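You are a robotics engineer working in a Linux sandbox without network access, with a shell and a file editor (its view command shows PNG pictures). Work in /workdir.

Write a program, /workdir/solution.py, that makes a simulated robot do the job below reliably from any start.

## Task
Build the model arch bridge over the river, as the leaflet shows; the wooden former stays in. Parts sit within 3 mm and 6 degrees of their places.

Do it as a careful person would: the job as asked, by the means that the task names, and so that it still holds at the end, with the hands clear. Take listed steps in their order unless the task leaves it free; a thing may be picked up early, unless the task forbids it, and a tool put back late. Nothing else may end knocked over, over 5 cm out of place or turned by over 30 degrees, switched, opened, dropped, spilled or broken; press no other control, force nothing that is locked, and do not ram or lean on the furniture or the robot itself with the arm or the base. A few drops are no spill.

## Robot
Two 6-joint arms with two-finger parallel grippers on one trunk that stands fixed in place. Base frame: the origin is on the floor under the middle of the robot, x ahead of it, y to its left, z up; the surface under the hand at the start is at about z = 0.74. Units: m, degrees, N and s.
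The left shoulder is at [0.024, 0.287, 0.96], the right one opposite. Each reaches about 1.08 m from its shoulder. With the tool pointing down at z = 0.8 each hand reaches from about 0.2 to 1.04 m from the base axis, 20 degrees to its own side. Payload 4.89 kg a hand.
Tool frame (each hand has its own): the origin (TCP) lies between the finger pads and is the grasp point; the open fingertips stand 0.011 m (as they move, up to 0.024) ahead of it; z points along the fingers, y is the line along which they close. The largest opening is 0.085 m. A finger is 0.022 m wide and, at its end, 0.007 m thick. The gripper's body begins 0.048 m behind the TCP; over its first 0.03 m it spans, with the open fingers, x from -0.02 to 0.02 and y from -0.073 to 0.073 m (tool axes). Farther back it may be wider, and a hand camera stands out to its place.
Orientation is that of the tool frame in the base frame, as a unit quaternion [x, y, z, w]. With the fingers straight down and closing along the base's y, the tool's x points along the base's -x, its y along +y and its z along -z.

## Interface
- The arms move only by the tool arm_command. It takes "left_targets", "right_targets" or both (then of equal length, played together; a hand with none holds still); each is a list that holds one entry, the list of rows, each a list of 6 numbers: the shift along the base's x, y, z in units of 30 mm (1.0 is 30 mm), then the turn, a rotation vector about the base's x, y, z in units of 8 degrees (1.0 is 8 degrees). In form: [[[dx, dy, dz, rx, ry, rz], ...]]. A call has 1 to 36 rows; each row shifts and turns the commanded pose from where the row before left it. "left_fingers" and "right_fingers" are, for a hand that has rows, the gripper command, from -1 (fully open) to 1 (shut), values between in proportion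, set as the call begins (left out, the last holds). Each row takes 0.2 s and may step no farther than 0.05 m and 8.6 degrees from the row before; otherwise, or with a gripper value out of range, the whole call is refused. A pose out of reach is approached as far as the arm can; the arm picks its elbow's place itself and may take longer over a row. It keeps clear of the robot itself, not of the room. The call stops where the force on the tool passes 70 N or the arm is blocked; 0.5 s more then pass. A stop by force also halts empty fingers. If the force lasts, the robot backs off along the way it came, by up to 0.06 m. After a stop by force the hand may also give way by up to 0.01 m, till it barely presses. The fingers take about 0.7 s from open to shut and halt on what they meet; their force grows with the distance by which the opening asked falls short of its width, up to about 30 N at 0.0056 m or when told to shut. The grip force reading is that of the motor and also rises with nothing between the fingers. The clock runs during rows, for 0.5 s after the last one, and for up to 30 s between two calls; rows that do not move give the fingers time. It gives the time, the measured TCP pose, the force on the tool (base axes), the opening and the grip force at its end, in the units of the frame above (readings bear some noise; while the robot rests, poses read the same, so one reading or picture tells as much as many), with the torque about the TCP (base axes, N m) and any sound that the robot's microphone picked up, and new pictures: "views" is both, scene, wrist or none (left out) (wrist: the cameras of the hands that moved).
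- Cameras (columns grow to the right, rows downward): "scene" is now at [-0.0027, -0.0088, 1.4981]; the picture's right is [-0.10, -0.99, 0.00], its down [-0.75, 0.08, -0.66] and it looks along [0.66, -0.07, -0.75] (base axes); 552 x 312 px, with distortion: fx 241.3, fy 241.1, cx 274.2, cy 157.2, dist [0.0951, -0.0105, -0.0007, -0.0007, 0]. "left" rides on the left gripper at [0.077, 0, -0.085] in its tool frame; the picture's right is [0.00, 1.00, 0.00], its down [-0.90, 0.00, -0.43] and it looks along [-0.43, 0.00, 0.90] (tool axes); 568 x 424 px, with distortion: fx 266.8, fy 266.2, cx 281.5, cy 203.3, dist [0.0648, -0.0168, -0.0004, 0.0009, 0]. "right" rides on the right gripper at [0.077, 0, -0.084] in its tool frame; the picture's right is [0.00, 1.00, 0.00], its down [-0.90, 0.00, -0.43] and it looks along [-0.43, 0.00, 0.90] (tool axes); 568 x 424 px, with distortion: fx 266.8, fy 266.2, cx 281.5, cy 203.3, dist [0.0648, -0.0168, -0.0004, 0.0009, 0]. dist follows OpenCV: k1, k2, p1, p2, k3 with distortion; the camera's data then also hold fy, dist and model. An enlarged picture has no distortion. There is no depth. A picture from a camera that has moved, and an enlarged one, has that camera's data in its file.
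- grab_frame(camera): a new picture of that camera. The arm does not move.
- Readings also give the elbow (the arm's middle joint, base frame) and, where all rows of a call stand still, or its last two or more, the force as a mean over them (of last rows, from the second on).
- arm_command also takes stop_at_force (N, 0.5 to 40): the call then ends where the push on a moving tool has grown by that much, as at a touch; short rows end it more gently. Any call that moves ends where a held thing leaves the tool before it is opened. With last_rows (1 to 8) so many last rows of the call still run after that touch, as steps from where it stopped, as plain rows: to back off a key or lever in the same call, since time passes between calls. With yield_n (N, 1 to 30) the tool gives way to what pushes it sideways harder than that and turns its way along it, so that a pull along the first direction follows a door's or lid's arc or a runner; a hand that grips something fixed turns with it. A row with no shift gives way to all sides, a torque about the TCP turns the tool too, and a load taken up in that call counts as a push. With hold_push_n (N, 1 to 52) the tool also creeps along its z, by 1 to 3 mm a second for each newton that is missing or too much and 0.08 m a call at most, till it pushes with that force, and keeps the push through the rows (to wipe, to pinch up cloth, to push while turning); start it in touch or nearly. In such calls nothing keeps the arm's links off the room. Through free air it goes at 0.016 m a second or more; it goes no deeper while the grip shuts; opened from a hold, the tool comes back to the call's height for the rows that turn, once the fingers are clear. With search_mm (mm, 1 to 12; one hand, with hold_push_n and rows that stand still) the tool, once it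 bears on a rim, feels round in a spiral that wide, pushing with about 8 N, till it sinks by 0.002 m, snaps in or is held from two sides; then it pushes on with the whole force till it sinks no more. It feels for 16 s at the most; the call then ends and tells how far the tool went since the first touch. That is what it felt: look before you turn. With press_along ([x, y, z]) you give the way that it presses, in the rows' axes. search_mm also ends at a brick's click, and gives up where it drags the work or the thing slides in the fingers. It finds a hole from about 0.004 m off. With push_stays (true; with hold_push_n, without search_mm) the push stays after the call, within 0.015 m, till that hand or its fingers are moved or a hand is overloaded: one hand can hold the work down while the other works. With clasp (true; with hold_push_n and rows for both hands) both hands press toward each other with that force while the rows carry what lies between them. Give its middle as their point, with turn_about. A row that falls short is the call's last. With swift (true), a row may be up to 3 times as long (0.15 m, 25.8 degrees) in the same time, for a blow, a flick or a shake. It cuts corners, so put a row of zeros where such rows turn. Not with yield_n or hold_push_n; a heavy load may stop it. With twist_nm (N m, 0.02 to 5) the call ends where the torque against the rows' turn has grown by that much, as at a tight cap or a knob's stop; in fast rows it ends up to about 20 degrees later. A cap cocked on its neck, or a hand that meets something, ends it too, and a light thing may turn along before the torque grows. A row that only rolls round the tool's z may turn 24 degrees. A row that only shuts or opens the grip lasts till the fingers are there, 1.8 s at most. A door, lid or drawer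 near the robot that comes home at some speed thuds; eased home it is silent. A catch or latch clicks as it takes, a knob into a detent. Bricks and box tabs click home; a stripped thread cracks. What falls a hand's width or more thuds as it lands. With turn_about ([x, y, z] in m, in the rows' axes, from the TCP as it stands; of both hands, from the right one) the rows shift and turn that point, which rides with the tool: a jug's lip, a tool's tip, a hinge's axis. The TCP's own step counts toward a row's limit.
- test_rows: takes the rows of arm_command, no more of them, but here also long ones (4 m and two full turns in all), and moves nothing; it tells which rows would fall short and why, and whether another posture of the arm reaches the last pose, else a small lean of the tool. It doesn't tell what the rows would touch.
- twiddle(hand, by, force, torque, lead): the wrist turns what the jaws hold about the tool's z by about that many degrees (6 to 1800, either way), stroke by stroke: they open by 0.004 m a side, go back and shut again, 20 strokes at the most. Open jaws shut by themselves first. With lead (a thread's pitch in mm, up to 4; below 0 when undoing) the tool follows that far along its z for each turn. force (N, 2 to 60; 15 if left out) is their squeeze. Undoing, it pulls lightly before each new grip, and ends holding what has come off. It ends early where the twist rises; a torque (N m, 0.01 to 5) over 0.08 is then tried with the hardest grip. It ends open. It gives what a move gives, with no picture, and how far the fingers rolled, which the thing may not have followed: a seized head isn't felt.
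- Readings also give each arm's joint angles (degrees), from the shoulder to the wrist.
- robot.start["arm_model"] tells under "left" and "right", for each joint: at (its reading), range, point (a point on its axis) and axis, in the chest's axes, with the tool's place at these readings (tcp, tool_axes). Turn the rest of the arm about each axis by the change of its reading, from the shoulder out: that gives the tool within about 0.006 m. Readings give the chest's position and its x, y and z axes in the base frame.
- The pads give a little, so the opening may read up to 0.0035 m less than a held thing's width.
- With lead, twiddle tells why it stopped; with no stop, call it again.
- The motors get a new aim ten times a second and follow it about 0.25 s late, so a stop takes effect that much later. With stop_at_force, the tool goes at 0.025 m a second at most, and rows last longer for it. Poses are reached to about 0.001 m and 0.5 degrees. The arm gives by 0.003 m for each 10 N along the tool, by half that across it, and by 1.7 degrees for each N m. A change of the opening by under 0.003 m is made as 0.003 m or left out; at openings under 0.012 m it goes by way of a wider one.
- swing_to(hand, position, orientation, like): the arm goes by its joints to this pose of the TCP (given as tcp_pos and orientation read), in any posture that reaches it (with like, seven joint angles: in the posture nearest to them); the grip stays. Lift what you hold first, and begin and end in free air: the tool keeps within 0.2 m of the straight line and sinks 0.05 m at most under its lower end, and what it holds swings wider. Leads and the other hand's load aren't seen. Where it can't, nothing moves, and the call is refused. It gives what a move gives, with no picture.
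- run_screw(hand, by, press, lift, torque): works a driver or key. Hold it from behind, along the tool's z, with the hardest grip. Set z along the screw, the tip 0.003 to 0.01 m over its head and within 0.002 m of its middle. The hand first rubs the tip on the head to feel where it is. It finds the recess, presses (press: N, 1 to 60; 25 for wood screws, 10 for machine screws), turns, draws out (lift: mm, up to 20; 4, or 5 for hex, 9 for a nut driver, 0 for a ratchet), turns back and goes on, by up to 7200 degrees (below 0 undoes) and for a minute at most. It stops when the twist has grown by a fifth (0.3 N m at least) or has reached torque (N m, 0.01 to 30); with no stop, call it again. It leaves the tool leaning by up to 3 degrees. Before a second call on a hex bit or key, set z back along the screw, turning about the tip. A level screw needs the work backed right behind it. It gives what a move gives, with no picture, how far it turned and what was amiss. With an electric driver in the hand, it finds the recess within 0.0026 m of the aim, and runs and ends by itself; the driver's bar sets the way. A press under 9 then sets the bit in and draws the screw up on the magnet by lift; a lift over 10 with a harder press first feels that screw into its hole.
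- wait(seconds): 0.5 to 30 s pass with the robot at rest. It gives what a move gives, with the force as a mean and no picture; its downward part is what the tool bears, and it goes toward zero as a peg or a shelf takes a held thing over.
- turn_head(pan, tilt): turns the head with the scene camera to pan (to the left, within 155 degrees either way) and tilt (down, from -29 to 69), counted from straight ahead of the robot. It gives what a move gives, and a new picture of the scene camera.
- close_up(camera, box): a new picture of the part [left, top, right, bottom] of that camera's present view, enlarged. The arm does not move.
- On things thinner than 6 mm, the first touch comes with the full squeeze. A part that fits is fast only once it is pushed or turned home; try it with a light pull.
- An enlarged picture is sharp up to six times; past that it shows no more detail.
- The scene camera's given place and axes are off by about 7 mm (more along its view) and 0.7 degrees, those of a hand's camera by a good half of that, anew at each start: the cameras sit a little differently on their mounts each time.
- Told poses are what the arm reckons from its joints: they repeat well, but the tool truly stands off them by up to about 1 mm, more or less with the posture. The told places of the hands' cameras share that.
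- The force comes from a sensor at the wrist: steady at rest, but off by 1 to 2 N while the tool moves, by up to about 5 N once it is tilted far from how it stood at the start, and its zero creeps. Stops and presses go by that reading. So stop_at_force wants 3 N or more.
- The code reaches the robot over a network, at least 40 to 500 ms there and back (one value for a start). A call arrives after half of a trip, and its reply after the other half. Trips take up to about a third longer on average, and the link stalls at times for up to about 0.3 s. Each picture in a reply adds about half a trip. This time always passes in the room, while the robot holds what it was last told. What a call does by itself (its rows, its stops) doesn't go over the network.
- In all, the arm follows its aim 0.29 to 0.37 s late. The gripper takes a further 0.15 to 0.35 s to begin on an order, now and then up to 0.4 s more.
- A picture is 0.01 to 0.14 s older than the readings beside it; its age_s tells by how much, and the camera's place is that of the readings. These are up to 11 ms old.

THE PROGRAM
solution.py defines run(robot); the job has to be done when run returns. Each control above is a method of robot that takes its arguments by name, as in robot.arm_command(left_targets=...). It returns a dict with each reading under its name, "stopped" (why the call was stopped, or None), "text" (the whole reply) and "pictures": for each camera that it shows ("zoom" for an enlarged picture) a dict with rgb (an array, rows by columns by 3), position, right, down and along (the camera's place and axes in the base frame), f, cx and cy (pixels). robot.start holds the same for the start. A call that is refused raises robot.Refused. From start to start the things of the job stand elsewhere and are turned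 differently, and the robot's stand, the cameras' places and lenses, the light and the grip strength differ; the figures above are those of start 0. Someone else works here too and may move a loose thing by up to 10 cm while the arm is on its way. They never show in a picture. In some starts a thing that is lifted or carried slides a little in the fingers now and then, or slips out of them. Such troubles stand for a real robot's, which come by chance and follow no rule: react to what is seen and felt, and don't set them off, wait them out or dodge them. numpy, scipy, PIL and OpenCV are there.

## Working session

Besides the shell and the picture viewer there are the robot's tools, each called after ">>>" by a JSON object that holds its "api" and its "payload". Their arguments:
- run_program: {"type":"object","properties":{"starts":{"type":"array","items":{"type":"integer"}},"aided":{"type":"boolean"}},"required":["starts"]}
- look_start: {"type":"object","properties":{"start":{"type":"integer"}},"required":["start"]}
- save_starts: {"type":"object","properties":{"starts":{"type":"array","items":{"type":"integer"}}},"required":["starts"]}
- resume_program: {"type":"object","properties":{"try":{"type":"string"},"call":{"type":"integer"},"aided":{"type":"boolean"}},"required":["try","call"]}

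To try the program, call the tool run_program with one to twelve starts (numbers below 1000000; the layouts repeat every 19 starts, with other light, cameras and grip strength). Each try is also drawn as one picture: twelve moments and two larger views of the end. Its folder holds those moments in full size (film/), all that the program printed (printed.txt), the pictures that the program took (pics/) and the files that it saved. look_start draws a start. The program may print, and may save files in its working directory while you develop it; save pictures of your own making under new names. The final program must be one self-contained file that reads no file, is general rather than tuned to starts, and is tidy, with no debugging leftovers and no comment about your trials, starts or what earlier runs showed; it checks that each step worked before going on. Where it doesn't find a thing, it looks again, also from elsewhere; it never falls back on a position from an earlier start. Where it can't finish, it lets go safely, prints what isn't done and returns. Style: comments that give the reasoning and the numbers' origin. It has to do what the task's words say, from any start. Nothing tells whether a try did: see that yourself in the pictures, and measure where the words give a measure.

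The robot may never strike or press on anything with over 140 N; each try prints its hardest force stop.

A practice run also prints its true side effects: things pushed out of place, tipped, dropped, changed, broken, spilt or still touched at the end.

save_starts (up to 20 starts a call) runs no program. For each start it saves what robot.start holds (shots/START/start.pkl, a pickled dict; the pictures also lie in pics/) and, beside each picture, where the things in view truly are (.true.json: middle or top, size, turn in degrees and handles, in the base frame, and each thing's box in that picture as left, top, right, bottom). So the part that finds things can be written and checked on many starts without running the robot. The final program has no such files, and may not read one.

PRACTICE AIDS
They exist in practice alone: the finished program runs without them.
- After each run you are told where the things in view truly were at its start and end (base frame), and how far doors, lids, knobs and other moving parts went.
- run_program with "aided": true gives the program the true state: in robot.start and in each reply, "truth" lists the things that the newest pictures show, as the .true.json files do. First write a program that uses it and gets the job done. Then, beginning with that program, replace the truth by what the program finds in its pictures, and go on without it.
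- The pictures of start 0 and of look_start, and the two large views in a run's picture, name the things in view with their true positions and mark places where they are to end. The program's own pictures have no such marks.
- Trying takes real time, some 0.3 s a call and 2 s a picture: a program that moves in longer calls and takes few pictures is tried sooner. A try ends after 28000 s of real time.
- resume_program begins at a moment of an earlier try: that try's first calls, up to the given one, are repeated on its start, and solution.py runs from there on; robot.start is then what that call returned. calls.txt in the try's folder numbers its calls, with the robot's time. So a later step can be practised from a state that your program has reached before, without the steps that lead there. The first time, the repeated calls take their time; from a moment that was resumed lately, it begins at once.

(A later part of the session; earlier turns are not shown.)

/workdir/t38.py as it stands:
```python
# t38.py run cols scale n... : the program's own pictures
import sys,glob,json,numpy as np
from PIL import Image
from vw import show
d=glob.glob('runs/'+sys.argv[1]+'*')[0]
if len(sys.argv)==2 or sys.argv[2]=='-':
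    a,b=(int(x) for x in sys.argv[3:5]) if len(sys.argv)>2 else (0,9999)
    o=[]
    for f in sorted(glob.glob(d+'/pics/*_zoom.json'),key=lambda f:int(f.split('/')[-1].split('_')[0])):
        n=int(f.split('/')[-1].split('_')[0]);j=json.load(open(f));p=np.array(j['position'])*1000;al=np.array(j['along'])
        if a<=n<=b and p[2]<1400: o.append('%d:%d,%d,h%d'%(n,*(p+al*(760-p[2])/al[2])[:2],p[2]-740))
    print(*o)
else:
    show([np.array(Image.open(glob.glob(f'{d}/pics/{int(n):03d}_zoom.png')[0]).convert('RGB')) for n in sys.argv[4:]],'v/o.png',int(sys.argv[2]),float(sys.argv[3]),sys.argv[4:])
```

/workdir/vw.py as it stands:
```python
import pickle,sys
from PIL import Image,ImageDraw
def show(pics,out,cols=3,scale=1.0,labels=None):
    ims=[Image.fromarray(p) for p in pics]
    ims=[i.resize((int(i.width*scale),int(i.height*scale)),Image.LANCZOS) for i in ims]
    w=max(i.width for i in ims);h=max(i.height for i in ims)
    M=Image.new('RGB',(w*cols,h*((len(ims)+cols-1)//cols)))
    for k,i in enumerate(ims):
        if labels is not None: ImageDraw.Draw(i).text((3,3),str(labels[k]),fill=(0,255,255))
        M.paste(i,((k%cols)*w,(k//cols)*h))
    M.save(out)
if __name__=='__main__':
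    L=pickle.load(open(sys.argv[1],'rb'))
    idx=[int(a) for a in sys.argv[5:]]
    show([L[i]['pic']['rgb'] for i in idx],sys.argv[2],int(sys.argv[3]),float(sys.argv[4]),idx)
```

View /workdir/v/o.png

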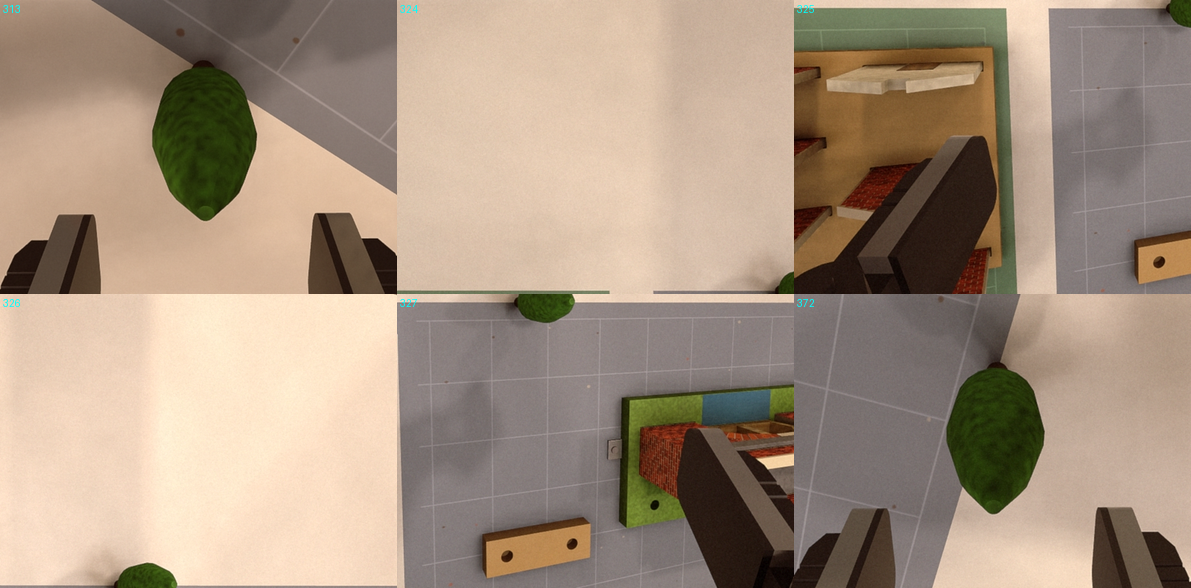

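>>> {"api": "run_program", "payload": {"starts": [82,83,84,85,86,1241,40377,905112], "aided": false}}

```text
start 82: the program ran to its end; ended at 1070 s after 415 calls; force stops 0; side effects: none; picture: runs/030_start82/film.png
truly, at the start (base frame, m): brick abutment middle [0.668, 0.263, 0.765], turned -73.0 degrees; curved brick spandrel middle [0.758, 0.288, 0.763], turned 116.0 degrees; brick abutment middle [0.504, -0.107, 0.765], turned 95.0 degrees; curved brick spandrel middle [0.679, -0.15, 0.763], turned 121.0 degrees; wooden arch former middle [0.855, 0.276, 0.77], turned -127.0 degrees; brick arch segment middle [0.847, 0.039, 0.749], turned -176.0 degrees; brick arch segment middle [0.601, -0.139, 0.749], turned 157.0 degrees; brick arch segment middle [0.663, 0.185, 0.749], turned 131.0 degrees; brick arch segment middle [0.639, 0.027, 0.749], turned 34.0 degrees; keystone middle [0.661, 0.119, 0.749], turned 85.0 degrees; road deck middle [0.545, 0.09, 0.746], turned 78.0 degrees; parapet wall middle [0.741, 0.372, 0.751], turned -8.0 degrees; parapet wall middle [0.773, -0.243, 0.751], turned 168.0 degrees; model poplar tree middle [0.874, 0.165, 0.791], turned -96.0 degrees; model poplar tree middle [0.823, -0.072, 0.791], turned -2.0 degrees; plastered partition middle [0.661, -0.333, 0.79], turned -90.0 degrees
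truly, at the end (base frame, m): brick abutment middle [0.756, -0.01, 0.773], turned -90.0 degrees; curved brick spandrel middle [0.756, 0.138, 0.815], turned 90.0 degrees; brick abutment middle [0.756, 0.15, 0.773], turned 90.0 degrees; curved brick spandrel middle [0.756, 0.002, 0.815], turned -90.0 degrees; wooden arch former middle [0.756, 0.07, 0.78], turned -90.0 degrees; brick arch segment middle [0.756, 0.097, 0.813], turned -90.0 degrees; brick arch segment middle [0.756, 0.118, 0.797], turned -90.0 degrees; brick arch segment middle [0.756, 0.043, 0.813], turned -90.0 degrees; brick arch segment middle [0.755, 0.021, 0.797], turned -90.0 degrees; keystone middle [0.756, 0.07, 0.819], turned 90.0 degrees; road deck middle [0.757, 0.07, 0.834], turned -90.0 degrees; parapet wall middle [0.777, 0.07, 0.846], turned 90.0 degrees; parapet wall middle [0.737, 0.07, 0.846], turned -90.0 degrees; model poplar tree middle [0.81, 0.162, 0.795], turned 131.0 degrees; model poplar tree middle [0.81, -0.022, 0.795], turned 41.0 degrees; door panel middle [0.661, -0.423, 0.775], turned -90.0 degrees
Setback: the former is no longer in the fingers.
Setback: the tree can't be seated as it sits in the fingers.

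start 83: the program ran to its end; ended at 806 s after 275 calls; force stops 0; side effects: none; picture: runs/030_start83/film.png
truly, at the start (base frame, m): brick abutment middle [0.72, 0.208, 0.765], turned 175.0 degrees; curved brick spandrel middle [0.798, 0.182, 0.763], turned 102.0 degrees; brick abutment middle [0.621, -0.129, 0.765], turned 165.0 degrees; curved brick spandrel middle [0.721, -0.121, 0.763], turned 141.0 degrees; wooden arch former middle [0.883, 0.171, 0.77], turned -86.0 degrees; brick arch segment middle [0.693, 0.009, 0.749], turned 17.0 degrees; brick arch segment middle [0.609, 0.019, 0.749], turned -49.0 degrees; brick arch segment middle [0.944, 0.143, 0.749], turned -155.0 degrees; brick arch segment middle [0.602, 0.147, 0.749], turned 57.0 degrees; keystone middle [0.761, -0.274, 0.749], turned -37.0 degrees; road deck middle [0.938, -0.109, 0.746], turned -85.0 degrees; parapet wall middle [0.845, 0.272, 0.751], turned 5.0 degrees; parapet wall middle [0.733, -0.343, 0.751], turned -7.0 degrees; model poplar tree middle [0.962, -0.28, 0.791], turned 89.0 degrees; model poplar tree middle [0.514, -0.102, 0.791], turned 137.0 degrees; plastered partition middle [0.711, -0.433, 0.79], turned -90.0 degrees
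truly, at the end (base frame, m): brick abutment middle [0.805, -0.11, 0.773], turned -90.0 degrees; curved brick spandrel middle [0.795, 0.182, 0.763], turned 97.0 degrees; brick abutment middle [0.805, 0.05, 0.773], turned 90.0 degrees; curved brick spandrel middle [0.525, -0.248, 0.763], turned -90.0 degrees; wooden arch former middle [0.844, 0.169, 0.772], turned -85.0 degrees; brick arch segment middle [0.693, 0.009, 0.749], turned 17.0 degrees; brick arch segment middle [0.609, 0.019, 0.749], turned -49.0 degrees; brick arch segment middle [0.944, 0.143, 0.749], turned -155.0 degrees; brick arch segment middle [0.602, 0.147, 0.749], turned 57.0 degrees; keystone middle [0.761, -0.274, 0.749], turned -37.0 degrees; road deck middle [0.938, -0.109, 0.746], turned -85.0 degrees; parapet wall middle [0.845, 0.272, 0.751], turned 5.0 degrees; parapet wall middle [0.733, -0.343, 0.751], turned -7.0 degrees; model poplar tree middle [0.962, -0.28, 0.791], turned 89.0 degrees; model poplar tree middle [0.514, -0.102, 0.791], turned 137.0 degrees; door panel middle [0.711, -0.523, 0.775], turned -90.0 degrees
Setback: the former is no longer in the fingers.
Setback: no former can be brought to its seat.
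Setback: no former can be brought to its seat.
Setback: no former can be brought to its seat.
Setback: no former can be brought to its seat.
Setback: no former can be brought to its seat.
Setback: no former can be brought to its seat.
Setback: no former can be brought to its seat.
Setback: no former can be brought to its seat.
Setback: no former can be brought to its seat.
Setback: no former can be brought to its seat.
Not done: 1 x former.
Not done: 2 x arch segment.
Not done: 2 x arch segment.
Not done: 1 x keystone.
Not done: 2 x spandrel.
Not done: 1 x deck.
Not done: 2 x parapet.
Not done: 2 x tree.

start 84: the program ran to its end; ended at 943 s after 378 calls; force stops 0; side effects: none; picture: runs/030_start84/film.png
truly, at the start (base frame, m): brick abutment middle [0.548, 0.2, 0.765], turned -100.0 degrees; curved brick spandrel middle [0.7, 0.337, 0.763], turned 8.0 degrees; brick abutment middle [0.604, 0.039, 0.765], turned 115.0 degrees; curved brick spandrel middle [0.762, -0.101, 0.763], turned -93.0 degrees; wooden arch former middle [0.869, 0.275, 0.77], turned 94.0 degrees; brick arch segment middle [0.651, 0.253, 0.749], turned -94.0 degrees; brick arch segment middle [0.667, -0.038, 0.749], turned -169.0 degrees; brick arch segment middle [0.571, 0.345, 0.749], turned 74.0 degrees; brick arch segment middle [0.611, 0.165, 0.749], turned -166.0 degrees; keystone middle [0.676, 0.187, 0.749], turned 46.0 degrees; road deck middle [0.882, 0.089, 0.746], turned -94.0 degrees; parapet wall middle [0.754, 0.415, 0.751], turned -168.0 degrees; parapet wall middle [0.626, -0.149, 0.751], turned 42.0 degrees; model poplar tree middle [0.815, -0.012, 0.791], turned -79.0 degrees; model poplar tree middle [0.523, 0.041, 0.791], turned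 40.0 degrees; plastered partition middle [0.661, -0.283, 0.79], turned -90.0 degrees
truly, at the end (base frame, m): brick abutment middle [0.756, 0.04, 0.773], turned -90.0 degrees; curved brick spandrel middle [0.756, 0.052, 0.815], turned -90.0 degrees; brick abutment middle [0.756, 0.2, 0.773], turned 90.0 degrees; curved brick spandrel middle [0.756, 0.187, 0.815], turned 90.0 degrees; wooden arch former middle [0.756, 0.119, 0.78], turned -90.0 degrees; brick arch segment middle [0.754, 0.168, 0.797], turned 90.0 degrees; brick arch segment middle [0.756, 0.146, 0.813], turned 90.0 degrees; brick arch segment middle [0.757, 0.071, 0.797], turned 90.0 degrees; brick arch segment middle [0.756, 0.093, 0.813], turned -90.0 degrees; keystone middle [0.757, 0.12, 0.819], turned 90.0 degrees; road deck middle [0.756, 0.12, 0.834], turned -90.0 degrees; parapet wall middle [0.776, 0.119, 0.846], turned -89.0 degrees; parapet wall middle [0.736, 0.119, 0.846], turned 91.0 degrees; model poplar tree middle [0.809, 0.028, 0.795], turned -144.0 degrees; model poplar tree middle [0.81, 0.212, 0.795], turned -96.0 degrees
Setback: the abutment isn't where it was thought to be.

start 85: the program ran to its end; ended at 969 s after 358 calls; force stops 0; side effects: none; picture: runs/030_start85/film.png
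truly, at the start (base frame, m): brick abutment middle [0.662, 0.186, 0.765], turned 14.0 degrees; curved brick spandrel middle [0.577, 0.093, 0.763], turned -71.0 degrees; brick abutment middle [0.552, -0.194, 0.765], turned -164.0 degrees; curved brick spandrel middle [0.717, -0.195, 0.763], turned -74.0 degrees; wooden arch former middle [0.877, 0.213, 0.77], turned -35.0 degrees; brick arch segment middle [0.589, -0.057, 0.749], turned -117.0 degrees; brick arch segment middle [0.962, -0.176, 0.749], turned 161.0 degrees; brick arch segment middle [0.555, 0.212, 0.749], turned -44.0 degrees; brick arch segment middle [0.659, 0.059, 0.749], turned -84.0 degrees; keystone middle [0.639, -0.256, 0.749], turned 86.0 degrees; road deck middle [0.89, 0.022, 0.746], turned -88.0 degrees; parapet wall middle [0.797, 0.303, 0.751], turned 170.0 degrees; parapet wall middle [0.798, -0.3, 0.751], turned 10.0 degrees; model poplar tree middle [0.703, -0.113, 0.791], turned 15.0 degrees; model poplar tree middle [0.818, -0.111, 0.791], turned 131.0 degrees; plastered partition middle [0.661, -0.383, 0.79], turned -90.0 degrees
truly, at the end (base frame, m): brick abutment middle [0.755, 0.1, 0.773], turned 90.0 degrees; curved brick spandrel middle [0.756, 0.089, 0.815], turned 90.0 degrees; brick abutment middle [0.756, -0.06, 0.773], turned -90.0 degrees; curved brick spandrel middle [0.756, -0.048, 0.815], turned -90.0 degrees; wooden arch former middle [0.756, 0.02, 0.78], turned 90.0 degrees; brick arch segment middle [0.755, 0.068, 0.797], turned -90.0 degrees; brick arch segment middle [0.755, 0.047, 0.813], turned -90.0 degrees; brick arch segment middle [0.757, -0.028, 0.797], turned 90.0 degrees; brick arch segment middle [0.756, -0.007, 0.813], turned 90.0 degrees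; keystone middle [0.756, 0.02, 0.819], turned 90.0 degrees; road deck middle [0.755, 0.02, 0.834], turned 90.0 degrees; parapet wall middle [0.735, 0.02, 0.846], turned -90.0 degrees; parapet wall middle [0.775, 0.021, 0.846], turned 90.0 degrees; model poplar tree middle [0.809, 0.112, 0.795], turned 135.0 degrees; model poplar tree middle [0.81, -0.071, 0.795], turned -140.0 degrees; door panel middle [0.661, -0.473, 0.775], turned -90.0 degrees

start 86: the program ran to its end; ended at 891 s after 334 calls; force stops 0; side effects: none; picture: runs/030_start86/film.png
truly, at the start (base frame, m): brick abutment middle [0.593, 0.12, 0.765], turned 118.0 degrees; curved brick spandrel middle [0.673, 0.239, 0.763], turned -99.0 degrees; brick abutment middle [0.594, -0.054, 0.765], turned 111.0 degrees; curved brick spandrel middle [0.651, -0.195, 0.763], turned 87.0 degrees; wooden arch former middle [0.794, 0.222, 0.77], turned -78.0 degrees; brick arch segment middle [0.908, 0.251, 0.749], turned 101.0 degrees; brick arch segment middle [0.513, 0.081, 0.749], turned 28.0 degrees; brick arch segment middle [0.474, 0.17, 0.749], turned 66.0 degrees; brick arch segment middle [0.475, -0.061, 0.749], turned -5.0 degrees; keystone middle [0.516, -0.189, 0.749], turned 68.0 degrees; road deck middle [0.858, -0.003, 0.746], turned -89.0 degrees; parapet wall middle [0.731, 0.32, 0.751], turned 2.0 degrees; parapet wall middle [0.593, -0.266, 0.751], turned 175.0 degrees; model poplar tree middle [0.866, -0.258, 0.791], turned 9.0 degrees; model poplar tree middle [0.864, -0.182, 0.791], turned 70.0 degrees; brick gable middle [0.68, -0.383, 0.79], turned -90.0 degrees
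truly, at the end (base frame, m): brick abutment middle [0.706, 0.1, 0.773], turned 90.0 degrees; curved brick spandrel middle [0.706, -0.048, 0.815], turned -90.0 degrees; brick abutment middle [0.706, -0.06, 0.773], turned -90.0 degrees; curved brick spandrel middle [0.706, 0.088, 0.815], turned 90.0 degrees; wooden arch former middle [0.706, 0.019, 0.78], turned 90.0 degrees; brick arch segment middle [0.706, -0.007, 0.813], turned -90.0 degrees; brick arch segment middle [0.706, 0.046, 0.813], turned -90.0 degrees; brick arch segment middle [0.707, -0.029, 0.797], turned -90.0 degrees; brick arch segment middle [0.707, 0.068, 0.797], turned 90.0 degrees; keystone middle [0.706, 0.02, 0.819], turned -90.0 degrees; road deck middle [0.707, 0.019, 0.834], turned -90.0 degrees; parapet wall middle [0.687, 0.019, 0.846], turned 90.0 degrees; parapet wall middle [0.727, 0.019, 0.846], turned -90.0 degrees; model poplar tree middle [0.76, -0.072, 0.795], turned 97.0 degrees; model poplar tree middle [0.759, 0.112, 0.795], turned 148.0 degrees; door panel middle [0.611, -0.473, 0.775], turned -90.0 degrees

start 1241: the program ran to its end; ended at 805 s after 322 calls; force stops 0; side effects: none; picture: runs/030_start1241/film.png
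truly, at the start (base frame, m): brick abutment middle [0.668, 0.263, 0.765], turned -73.0 degrees; curved brick spandrel middle [0.758, 0.288, 0.763], turned 116.0 degrees; brick abutment middle [0.504, -0.107, 0.765], turned 95.0 degrees; curved brick spandrel middle [0.679, -0.15, 0.763], turned 121.0 degrees; wooden arch former middle [0.855, 0.276, 0.77], turned -127.0 degrees; brick arch segment middle [0.847, 0.039, 0.749], turned -176.0 degrees; brick arch segment middle [0.601, -0.139, 0.749], turned 157.0 degrees; brick arch segment middle [0.663, 0.185, 0.749], turned 131.0 degrees; brick arch segment middle [0.639, 0.027, 0.749], turned 34.0 degrees; keystone middle [0.661, 0.119, 0.749], turned 85.0 degrees; road deck middle [0.545, 0.09, 0.746], turned 78.0 degrees; parapet wall middle [0.741, 0.372, 0.751], turned -8.0 degrees; parapet wall middle [0.773, -0.243, 0.751], turned 168.0 degrees; model poplar tree middle [0.874, 0.165, 0.791], turned -96.0 degrees; model poplar tree middle [0.823, -0.072, 0.791], turned -2.0 degrees; plastered partition middle [0.661, -0.333, 0.79], turned -90.0 degrees
truly, at the end (base frame, m): brick abutment middle [0.756, -0.01, 0.773], turned -90.0 degrees; curved brick spandrel middle [0.756, 0.138, 0.815], turned 90.0 degrees; brick abutment middle [0.756, 0.15, 0.773], turned 90.0 degrees; curved brick spandrel middle [0.756, 0.002, 0.815], turned -90.0 degrees; wooden arch former middle [0.756, 0.07, 0.78], turned -90.0 degrees; brick arch segment middle [0.756, 0.097, 0.813], turned -90.0 degrees; brick arch segment middle [0.756, 0.043, 0.813], turned -90.0 degrees; brick arch segment middle [0.757, 0.022, 0.797], turned 90.0 degrees; brick arch segment middle [0.756, 0.118, 0.797], turned 90.0 degrees;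 keystone middle [0.756, 0.07, 0.819], turned -90.0 degrees; road deck middle [0.756, 0.07, 0.834], turned 90.0 degrees; parapet wall middle [0.736, 0.07, 0.846], turned 90.0 degrees; parapet wall middle [0.775, 0.07, 0.846], turned 90.0 degrees; model poplar tree middle [0.81, 0.161, 0.795], turned 66.0 degrees; model poplar tree middle [0.81, -0.021, 0.795], turned -155.0 degrees; door panel middle [0.661, -0.423, 0.775], turned -90.0 degrees

start 40377: the program ran to its end; ended at 886 s after 327 calls; force stops 0; side effects: none; picture: runs/030_start40377/film.png
truly, at the start (base frame, m): brick abutment middle [0.528, 0.152, 0.765], turned -94.0 degrees; curved brick spandrel middle [0.737, 0.322, 0.763], turned 107.0 degrees; brick abutment middle [0.635, -0.05, 0.765], turned 92.0 degrees; curved brick spandrel middle [0.711, -0.091, 0.763], turned -84.0 degrees; wooden arch former middle [0.84, 0.353, 0.77], turned -179.0 degrees; brick arch segment middle [0.552, 0.387, 0.749], turned 31.0 degrees; brick arch segment middle [0.63, 0.293, 0.749], turned -175.0 degrees; brick arch segment middle [0.607, 0.068, 0.749], turned 101.0 degrees; brick arch segment middle [0.557, -0.022, 0.749], turned -153.0 degrees; keystone middle [0.505, 0.277, 0.749], turned 94.0 degrees; road deck middle [0.843, 0.178, 0.746], turned 98.0 degrees; parapet wall middle [0.812, 0.409, 0.751], turned -10.0 degrees; parapet wall middle [0.767, -0.186, 0.751], turned -4.0 degrees; model poplar tree middle [0.497, -0.088, 0.791], turned -9.0 degrees; model poplar tree middle [0.585, 0.162, 0.791], turned 10.0 degrees; brick gable middle [0.68, -0.283, 0.79], turned -90.0 degrees
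truly, at the end (base frame, m): brick abutment middle [0.706, 0.2, 0.773], turned 90.0 degrees; curved brick spandrel middle [0.706, 0.052, 0.815], turned -90.0 degrees; brick abutment middle [0.706, 0.04, 0.773], turned -90.0 degrees; curved brick spandrel middle [0.706, 0.188, 0.815], turned 91.0 degrees; wooden arch former middle [0.706, 0.12, 0.78], turned 90.0 degrees; brick arch segment middle [0.707, 0.071, 0.797], turned 90.0 degrees; brick arch segment middle [0.706, 0.093, 0.813], turned 90.0 degrees; brick arch segment middle [0.706, 0.147, 0.813], turned -90.0 degrees; brick arch segment middle [0.707, 0.168, 0.797], turned 90.0 degrees; keystone middle [0.706, 0.12, 0.819], turned 90.0 degrees; road deck middle [0.706, 0.119, 0.834], turned -90.0 degrees; parapet wall middle [0.726, 0.119, 0.846], turned -90.0 degrees; parapet wall middle [0.686, 0.119, 0.846], turned -90.0 degrees; model poplar tree middle [0.76, 0.212, 0.795], turned 13.0 degrees; door panel middle [0.611, -0.373, 0.775], turned -90.0 degrees; goods shed base middle [0.695, -0.55, 0.75], turned -90.0 degrees

start 905112: the program ran to its end; ended at 1066 s after 391 calls; force stops 0; side effects: none; picture: runs/030_start905112/film.png
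truly, at the start (base frame, m): brick abutment middle [0.662, 0.186, 0.765], turned 14.0 degrees; curved brick spandrel middle [0.577, 0.093, 0.763], turned -71.0 degrees; brick abutment middle [0.552, -0.194, 0.765], turned -164.0 degrees; curved brick spandrel middle [0.717, -0.195, 0.763], turned -74.0 degrees; wooden arch former middle [0.877, 0.213, 0.77], turned -35.0 degrees; brick arch segment middle [0.589, -0.057, 0.749], turned -117.0 degrees; brick arch segment middle [0.962, -0.176, 0.749], turned 161.0 degrees; brick arch segment middle [0.555, 0.212, 0.749], turned -44.0 degrees; brick arch segment middle [0.659, 0.059, 0.749], turned -84.0 degrees; keystone middle [0.639, -0.256, 0.749], turned 86.0 degrees; road deck middle [0.89, 0.022, 0.746], turned -88.0 degrees; parapet wall middle [0.797, 0.303, 0.751], turned 170.0 degrees; parapet wall middle [0.798, -0.3, 0.751], turned 10.0 degrees; model poplar tree middle [0.703, -0.113, 0.791], turned 15.0 degrees; model poplar tree middle [0.818, -0.111, 0.791], turned 131.0 degrees; plastered partition middle [0.661, -0.383, 0.79], turned -90.0 degrees
truly, at the end (base frame, m): brick abutment middle [0.755, 0.1, 0.773], turned 90.0 degrees; curved brick spandrel middle [0.756, -0.048, 0.815], turned -90.0 degrees; brick abutment middle [0.756, -0.06, 0.773], turned -90.0 degrees; curved brick spandrel middle [0.756, 0.089, 0.815], turned 90.0 degrees; wooden arch former middle [0.756, 0.02, 0.78], turned 90.0 degrees; brick arch segment middle [0.756, -0.028, 0.797], turned 90.0 degrees; brick arch segment middle [0.755, 0.047, 0.813], turned -90.0 degrees; brick arch segment middle [0.756, 0.069, 0.797], turned -90.0 degrees; brick arch segment middle [0.756, -0.007, 0.813], turned 90.0 degrees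; keystone middle [0.756, 0.02, 0.819], turned 90.0 degrees; road deck middle [0.756, 0.02, 0.834], turned 90.0 degrees; parapet wall middle [0.775, 0.02, 0.846], turned -90.0 degrees; parapet wall middle [0.735, 0.021, 0.846], turned -90.0 degrees; model poplar tree middle [0.809, 0.112, 0.795], turned 124.0 degrees; model poplar tree middle [0.81, -0.072, 0.795], turned -52.0 degrees; door panel middle [0.661, -0.473, 0.775], turned -90.0 degrees
Setback: the arch segment doesn't look right in its seat.
```

View /workdir/runs/030_start83/film.png

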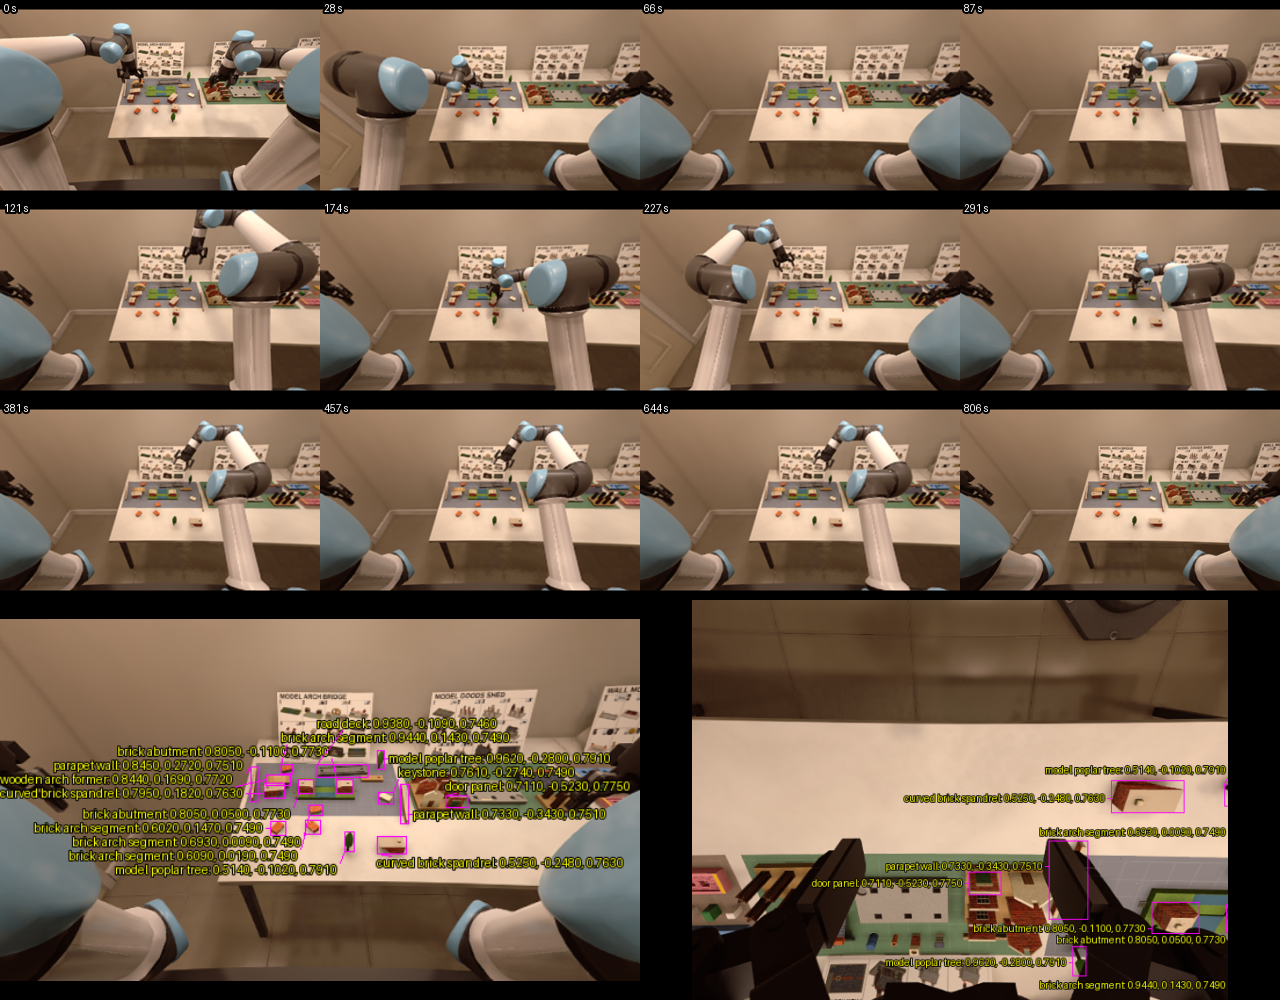

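```bash
cd /workdir
python3 t38.py 030_start83 - 0 999; cat runs/030_start83/calls.txt | awk '{print $1,$2,$4}' | sed -n '60,130p' | tr '\n' ';'
```

```text
8:788,-45,h255 11:830,-33,h197 14:804,-2,h256 18:777,-27,h278 22:834,-1,h420 27:798,-6,h256 30:832,-22,h197 33:806,-56,h257 40:778,-31,h277 46:843,-47,h420 49:824,-202,h424 50:824,-202,h424 51:824,-202,h424 52:824,-202,h424 59:824,140,h423 60:824,140,h423 61:824,140,h423 62:824,140,h423 71:706,-109,h163 77:525,-279,h141 86:525,-266,h166 89:845,-60,h358 90:845,-60,h358 91:845,-60,h358 92:845,-60,h358 96:852,-17,h343 97:852,-17,h343 98:852,-17,h344 99:852,-17,h344 105:614,-128,h169 110:805,60,h156 119:804,49,h179 123:722,204,h158 128:805,-120,h143 137:805,-105,h166 142:883,173,h178 149:916,192,h347 150:916,192,h347 151:916,192,h347 152:916,192,h347 155:914,145,h321 156:914,145,h321 157:914,145,h321 158:914,145,h321 167:845,-62,h359 168:845,-62,h359 169:845,-62,h359 170:845,-62,h359 173:851,-19,h344 174:851,-19,h344 175:851,-19,h344 176:851,-19,h344 182:845,-62,h359 183:845,-62,h359 184:845,-62,h359 185:845,-62,h359 189:850,-18,h344 190:850,-18,h344 191:850,-18,h344 192:850,-18,h344 198:846,-63,h359 199:846,-63,h359 200:846,-63,h359 201:846,-63,h359 204:851,-17,h343 205:851,-17,h343 206:851,-17,h343 207:851,-17,h343 213:845,-61,h359 214:845,-61,h359 215:845,-61,h359 216:845,-61,h359 219:850,-18,h343 220:850,-18,h343 221:850,-18,h343 222:850,-18,h343 228:846,-62,h359 229:846,-62,h359 230:846,-62,h359 231:846,-62,h359 234:850,-18,h344 235:850,-18,h344 236:850,-18,h344 237:850,-18,h344 243:845,-62,h359 244:845,-62,h359 245:845,-62,h359 246:845,-62,h359 249:850,-18,h343 250:850,-18,h343 251:850,-18,h343 252:850,-18,h343 258:846,-62,h359 259:846,-62,h359 260:846,-62,h359 261:846,-62,h359 264:851,-18,h343 265:851,-18,h343 266:851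,-18,h343 267:851,-18,h343 273:846,-62,h359 274:846,-62,h359 275:846,-62,h359 276:846,-62,h359 279:850,-19,h344 280:850,-19,h344 281:850,-19,h344 282:850,-19,h344 288:846,-61,h359 289:846,-61,h359 290:846,-61,h359 291:846,-62,h359 294:850,-18,h344 295:850,-18,h344 296:850,-18,h344 297:850,-18,h344 303:846,-62,h359 304:846,-62,h359 305:846,-62,h359 306:846,-62,h359 309:850,-18,h344 310:850,-18,h344 311:850,-18,h344 312:850,-18,h344
60 192.8 arm_command;61 198.8 arm_command;62 199.8 arm_command;63 201.7 arm_command;64 203.6 arm_command;65 205.1 arm_command;66 205.2 close_up;67 212.6 arm_command;68 212.7 close_up;69 212.9 close_up;70 213.1 close_up;71 213.2 close_up;72 220.4 arm_command;73 227.2 arm_command;74 227.3 close_up;75 227.4 close_up;76 227.5 close_up;77 227.6 close_up;78 234.6 arm_command;79 234.7 close_up;80 234.8 close_up;81 244.7 arm_command;82 244.8 close_up;83 246.2 arm_command;84 249.3 arm_command;85 251.4 arm_command;86 256.4 arm_command;87 256.5 close_up;88 256.6 close_up;89 258.3 arm_command;90 263.8 arm_command;91 264.7 arm_command;92 267.2 arm_command;93 269.1 arm_command;94 270.7 arm_command;95 270.7 close_up;96 270.9 close_up;97 276.8 arm_command;98 276.9 close_up;99 278.2 arm_command;100 281.4 arm_command;101 283.9 arm_command;102 291.3 arm_command;103 291.4 close_up;104 291.5 close_up;105 293.1 arm_command;106 298.7 arm_command;107 299.6 arm_command;108 301.5 arm_command;109 303.2 arm_command;110 304.7 arm_command;111 304.8 close_up;112 305.0 close_up;113 312.3 arm_command;114 319.8 arm_command;115 319.9 close_up;116 321.3 arm_command;117 323.8 arm_command;118 325.9 arm_command;119 327.5 arm_command;120 334.6 arm_command;121 334.8 close_up;122 334.9 close_up;123 335.1 close_up;124 335.2 close_up;125 341.6 arm_command;126 349.5 arm_command;127 349.6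 close_up;128 349.8 close_up;129 349.9 close_up;130 350.0 close_up;
```

```bash
cd /workdir && python3 t38.py 030_start83 3 0.8 142 149 150 151 152 155 156 157 158; cat src/p6_job.py | sed -n '248,428p'
```

```text
        if gone or moved:
            (self.built if built else self.loose).remove(thing)
        if moved:
            self.loose.append(seen)

    def take_stock(self, site):
        """Check the parts round a place where something may have moved, and look for missing ones."""
        finders, square = self.close_outlook(site, 200)
        for thing in self.loose[::-1]:
            self.recheck(finders, thing)
        self.find_missing(CONVINCING, (finders, square))
        # What hasn't turned up may lie on the model and hide the built parts.
        if self.built and (self.setbacks > 2 or not self.missing()):
            if norm((site - self.base.middle)[:2]) > 150:  # from there the hands didn't see all of the model
                finders, square = self.close_outlook(self.base.middle, 200)
            for thing in self.built[::-1]:
                self.recheck(finders, thing)
            self.find_missing(CONVINCING, (finders, square))


# ----------------------------------------------------------------- the job

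GOOD_FIT = 0.72  # a true fit of a held part has over 0.8 of its edges confirmed


class Builder(Workplace):
    def __init__(self, robot):
        super().__init__(robot)
        self.preparations = [self.find_base, self.calibrate, self.survey, self.lay_out]
        self.steps = []    # (shape, seats in the room)
        self.sites = []    # places that want a look, since something may have moved there
        self.random = np.random.default_rng(0)

    def lay_out(self):
        self.steps = [(shape, [self.base.pose @ seat for seat in seats]) for shape, seats in STEPS]

    def open_steps(self):
        """The steps that aren't done, each with its empty seats."""
        steps = [(shape, [seat for seat in seats if not any(thing.pose is seat for thing in self.built)])
                 for shape, seats in self.steps]
        return [step for step in steps if step[1]]

    # -- choosing a carry

    def options(self, thing):
        """A thing's grasps and the hands for it. After setbacks, chance brings other choices up."""
        found, scatter = grasps(thing, self.table), 3 * np.clip(self.setbacks - 1, 0, 4)
        for grasp in found:
            grasp.cost += self.random.uniform(0, scatter)
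        return found, [(1.5 * hand.parked + self.random.uniform(0, scatter), side)
                       for side, hand in self.hands.items()]

    def first(self, offers, others, accept=lambda move: True):
        """The first of the offered moves that has a free way. Of much the same moves only one is tried."""
        tried = set()
        for move in itertools.islice(offers, 1000):
            kind = move.thing, move.side, id(move.goal), *move.put[:2, 0].round()
            if len(tried) > 10:
                break
            if kind in tried:
                continue
            tried.add(kind)
            start = self.hands[move.side].aim if move.grasp.tool is None else move.grasp.tool
            if way_between(move.side, start, shift(z=HOVER) @ move.put, move.grasp.width,
                           [thing for thing in others if thing is not move.thing], self.table,
                           Thing(move.thing.shape, move.grasp.grip), (25, 3)) and accept(move):
                return move
        return None

    def to_seat(self, things, seats, others, options=None):
        goals, offers = [(0, seat) for seat in seats], []
        for thing in things:
            found, sides = options or self.options(thing)
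            rest = [other for other in others if other is not thing]
            offers.append(moves(thing, found, goals, rest, self.table, sides))
        return self.first(heapq.merge(*offers), others)

    def free_spots(self, thing, others):
        """(cost, point) for the roomiest spots on the table before the base."""
        places = grid(self.base.pose, (-260, 260), (40, 280), 20)
        places = places[(places[:, 0] > 430) & (norm((places - thing.middle)[:, :2], axis=1) > 40)]
        room = KDTree(cloud_of(others)[:, :2]).query(places[:, :2])[0]
        costs = (thing.shape.radius + 90 - room).clip(0) / 6 + norm(places - thing.middle, axis=1) / 100
        spots = []
        for k in np.argsort(costs):
            if len(spots) < 5 and all(norm(places[k] - spot) > 70 for _, spot in spots):
                spots.append((costs[k], places[k]))
        return spots

    def to_table(self, thing, most_turns, others, options=None, accept=lambda move: True):
        """A carry to a free spot that leaves the thing as near to upright as can be."""
        shape, near = thing.shape, KDTree(cloud_of(others)[:, :2])
        found, sides = options or self.options(thing)
        for turns in sorted(set(turns_needed(shape))):
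            if turns > most_turns:
                break
            goals = []
            for rest in itertools.compress(rests(shape), np.equal(turns_needed(shape), turns)):
                yaws = range(0, 360, 30) if turns or shape.alike else [0]
                for (cost, spot), yaw in itertools.product(self.free_spots(thing, others), yaws):
                    goal = Thing(shape, pose(spot) @ turn(Z * yaw) @ landing(thing, rest))
                    if (near.query(goal.cloud[::10, :2])[0].min() > 20
                            and abs(apply(inv(self.base.pose), goal.corners)[:, 0]).max() < 300):
                        goals.append((cost, goal.pose))
            move = self.first(moves(thing, found, goals, others, self.table, sides), others, accept)
            if move:
                return move
        return None

    def onward(self, thing, seats, others):
        """An action that seats a thing or brings it nearer to upright, or None."""
        turns = turns_needed(thing.shape)[rest_of(thing)]
        move = self.to_seat([thing], seats, others)
        if np.isinf(turns) and not move:
            for _, spot in self.free_spots(thing, others):
                for plan in handovers(thing, others, self.table, spot):
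                    return functools.partial(self.hand_over, thing, *plan)
            return None
        move = move or self.to_table(thing, turns - 1, others)
        return move and functools.partial(self.carry, move)

    def aside(self, thing, accept=lambda move: True):
        """An action that takes a thing to a free spot, or None. Only off the model may it be tipped for that."""
        most_turns = np.inf if self.on_model(thing) else turns_needed(thing.shape)[rest_of(thing)]
        move = self.to_table(thing, most_turns, self.things(thing), accept=accept)
        return move and functools.partial(self.carry, move)

    def eases(self, relay, move, seats):
        """Whether setting a part down in between spares it an awkward carry to its seat."""
        better = self.to_seat([Thing(move.thing.shape, relay.goal)], seats, self.things(move.thing))
        return better and better.cost < move.cost - 10

    def choices(self, shape, seats):
        """What could be done next for a step, the best first; None for what turns out not to work."""
        parts = [thing for thing in self.loose if thing.shape is shape]
        # Whatever lies on the model comes off first, the topmost before the rest.
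        for thing in sorted(filter(self.on_model, self.loose), key=lambda thing: -thing.corners[:, 2].max()):
            if thing in parts and any(apart(thing, Thing(shape, seat)) < 15 for seat in seats):
                yield self.onward(thing, seats, self.things(thing))
            yield self.aside(thing)
        move = self.to_seat(parts, seats, self.things())
        if move and move.cost > 20:
            yield self.aside(move.thing, lambda relay: self.eases(relay, move, seats))
        yield move and functools.partial(self.carry, move)
        for thing in parts:
            yield self.onward(thing, seats, self.things(thing))
        for thing in parts:
            yield self.aside(thing, lambda move: self.onward(Thing(shape, move.goal), seats, self.things(thing)))
        for thing in parts:
            sites = np.array([thing.middle] + [seat[:3, 3] for seat in seats])
            distance = {other: KDTree(sites).query(other.cloud)[0].min() for other in self.loose if other is not thing}
            neighbours = [other for other in sorted(distance, key=distance.get) if distance[other] < 150]
            # The nearest neighbours are thought away one after the other, till that helps.
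            for count in range(1, min(len(neighbours), 5) + 1):
                rest = [other for other in self.things(thing) if other not in neighbours[:count]]
                if self.onward(thing, seats, rest) or self.to_table(thing, np.inf, rest):
                    yield self.aside(neighbours[count - 1])
                    break
        for thing in parts:
            best = min(drags(thing, self.things(thing), self.table), key=lambda way: way[0], default=None)
            yield best and functools.partial(self.drag, thing, *best[1:])

    # -- one carry

    def not_there(self, thing, message):
        """Forget a loose thing. Returns the trouble to raise."""
        self.loose.remove(thing)
        self.mistaken.append(thing)
        return Trouble(message, thing.middle)

    def confirm(self, hand, thing):
        """Measure a loose thing with the hand's camera; it is forgotten if it isn't there."""
        view = hand.look(box_round([thing], 22))
        finder, others = Finder(view, hand.grey, thing.middle), self.things(thing)
        seen = nearby([view], thing, others)
        score = finder.judged(seen, others)[0]
        note("confirm", view, [seen], score, seen.score, difference(thing.pose, seen.pose)[[0, 1, 5]])  #dev
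        # In the arm's shadow the colours fade, so a close fit of the edges may make up for them.
        if seen.score < max(0.6, 1.1 - score):
            raise self.not_there(thing, f"the {thing.shape.name} isn't where it was thought to be")
        upright_tree = not thing.shape.alike and not rest_of(thing)
```

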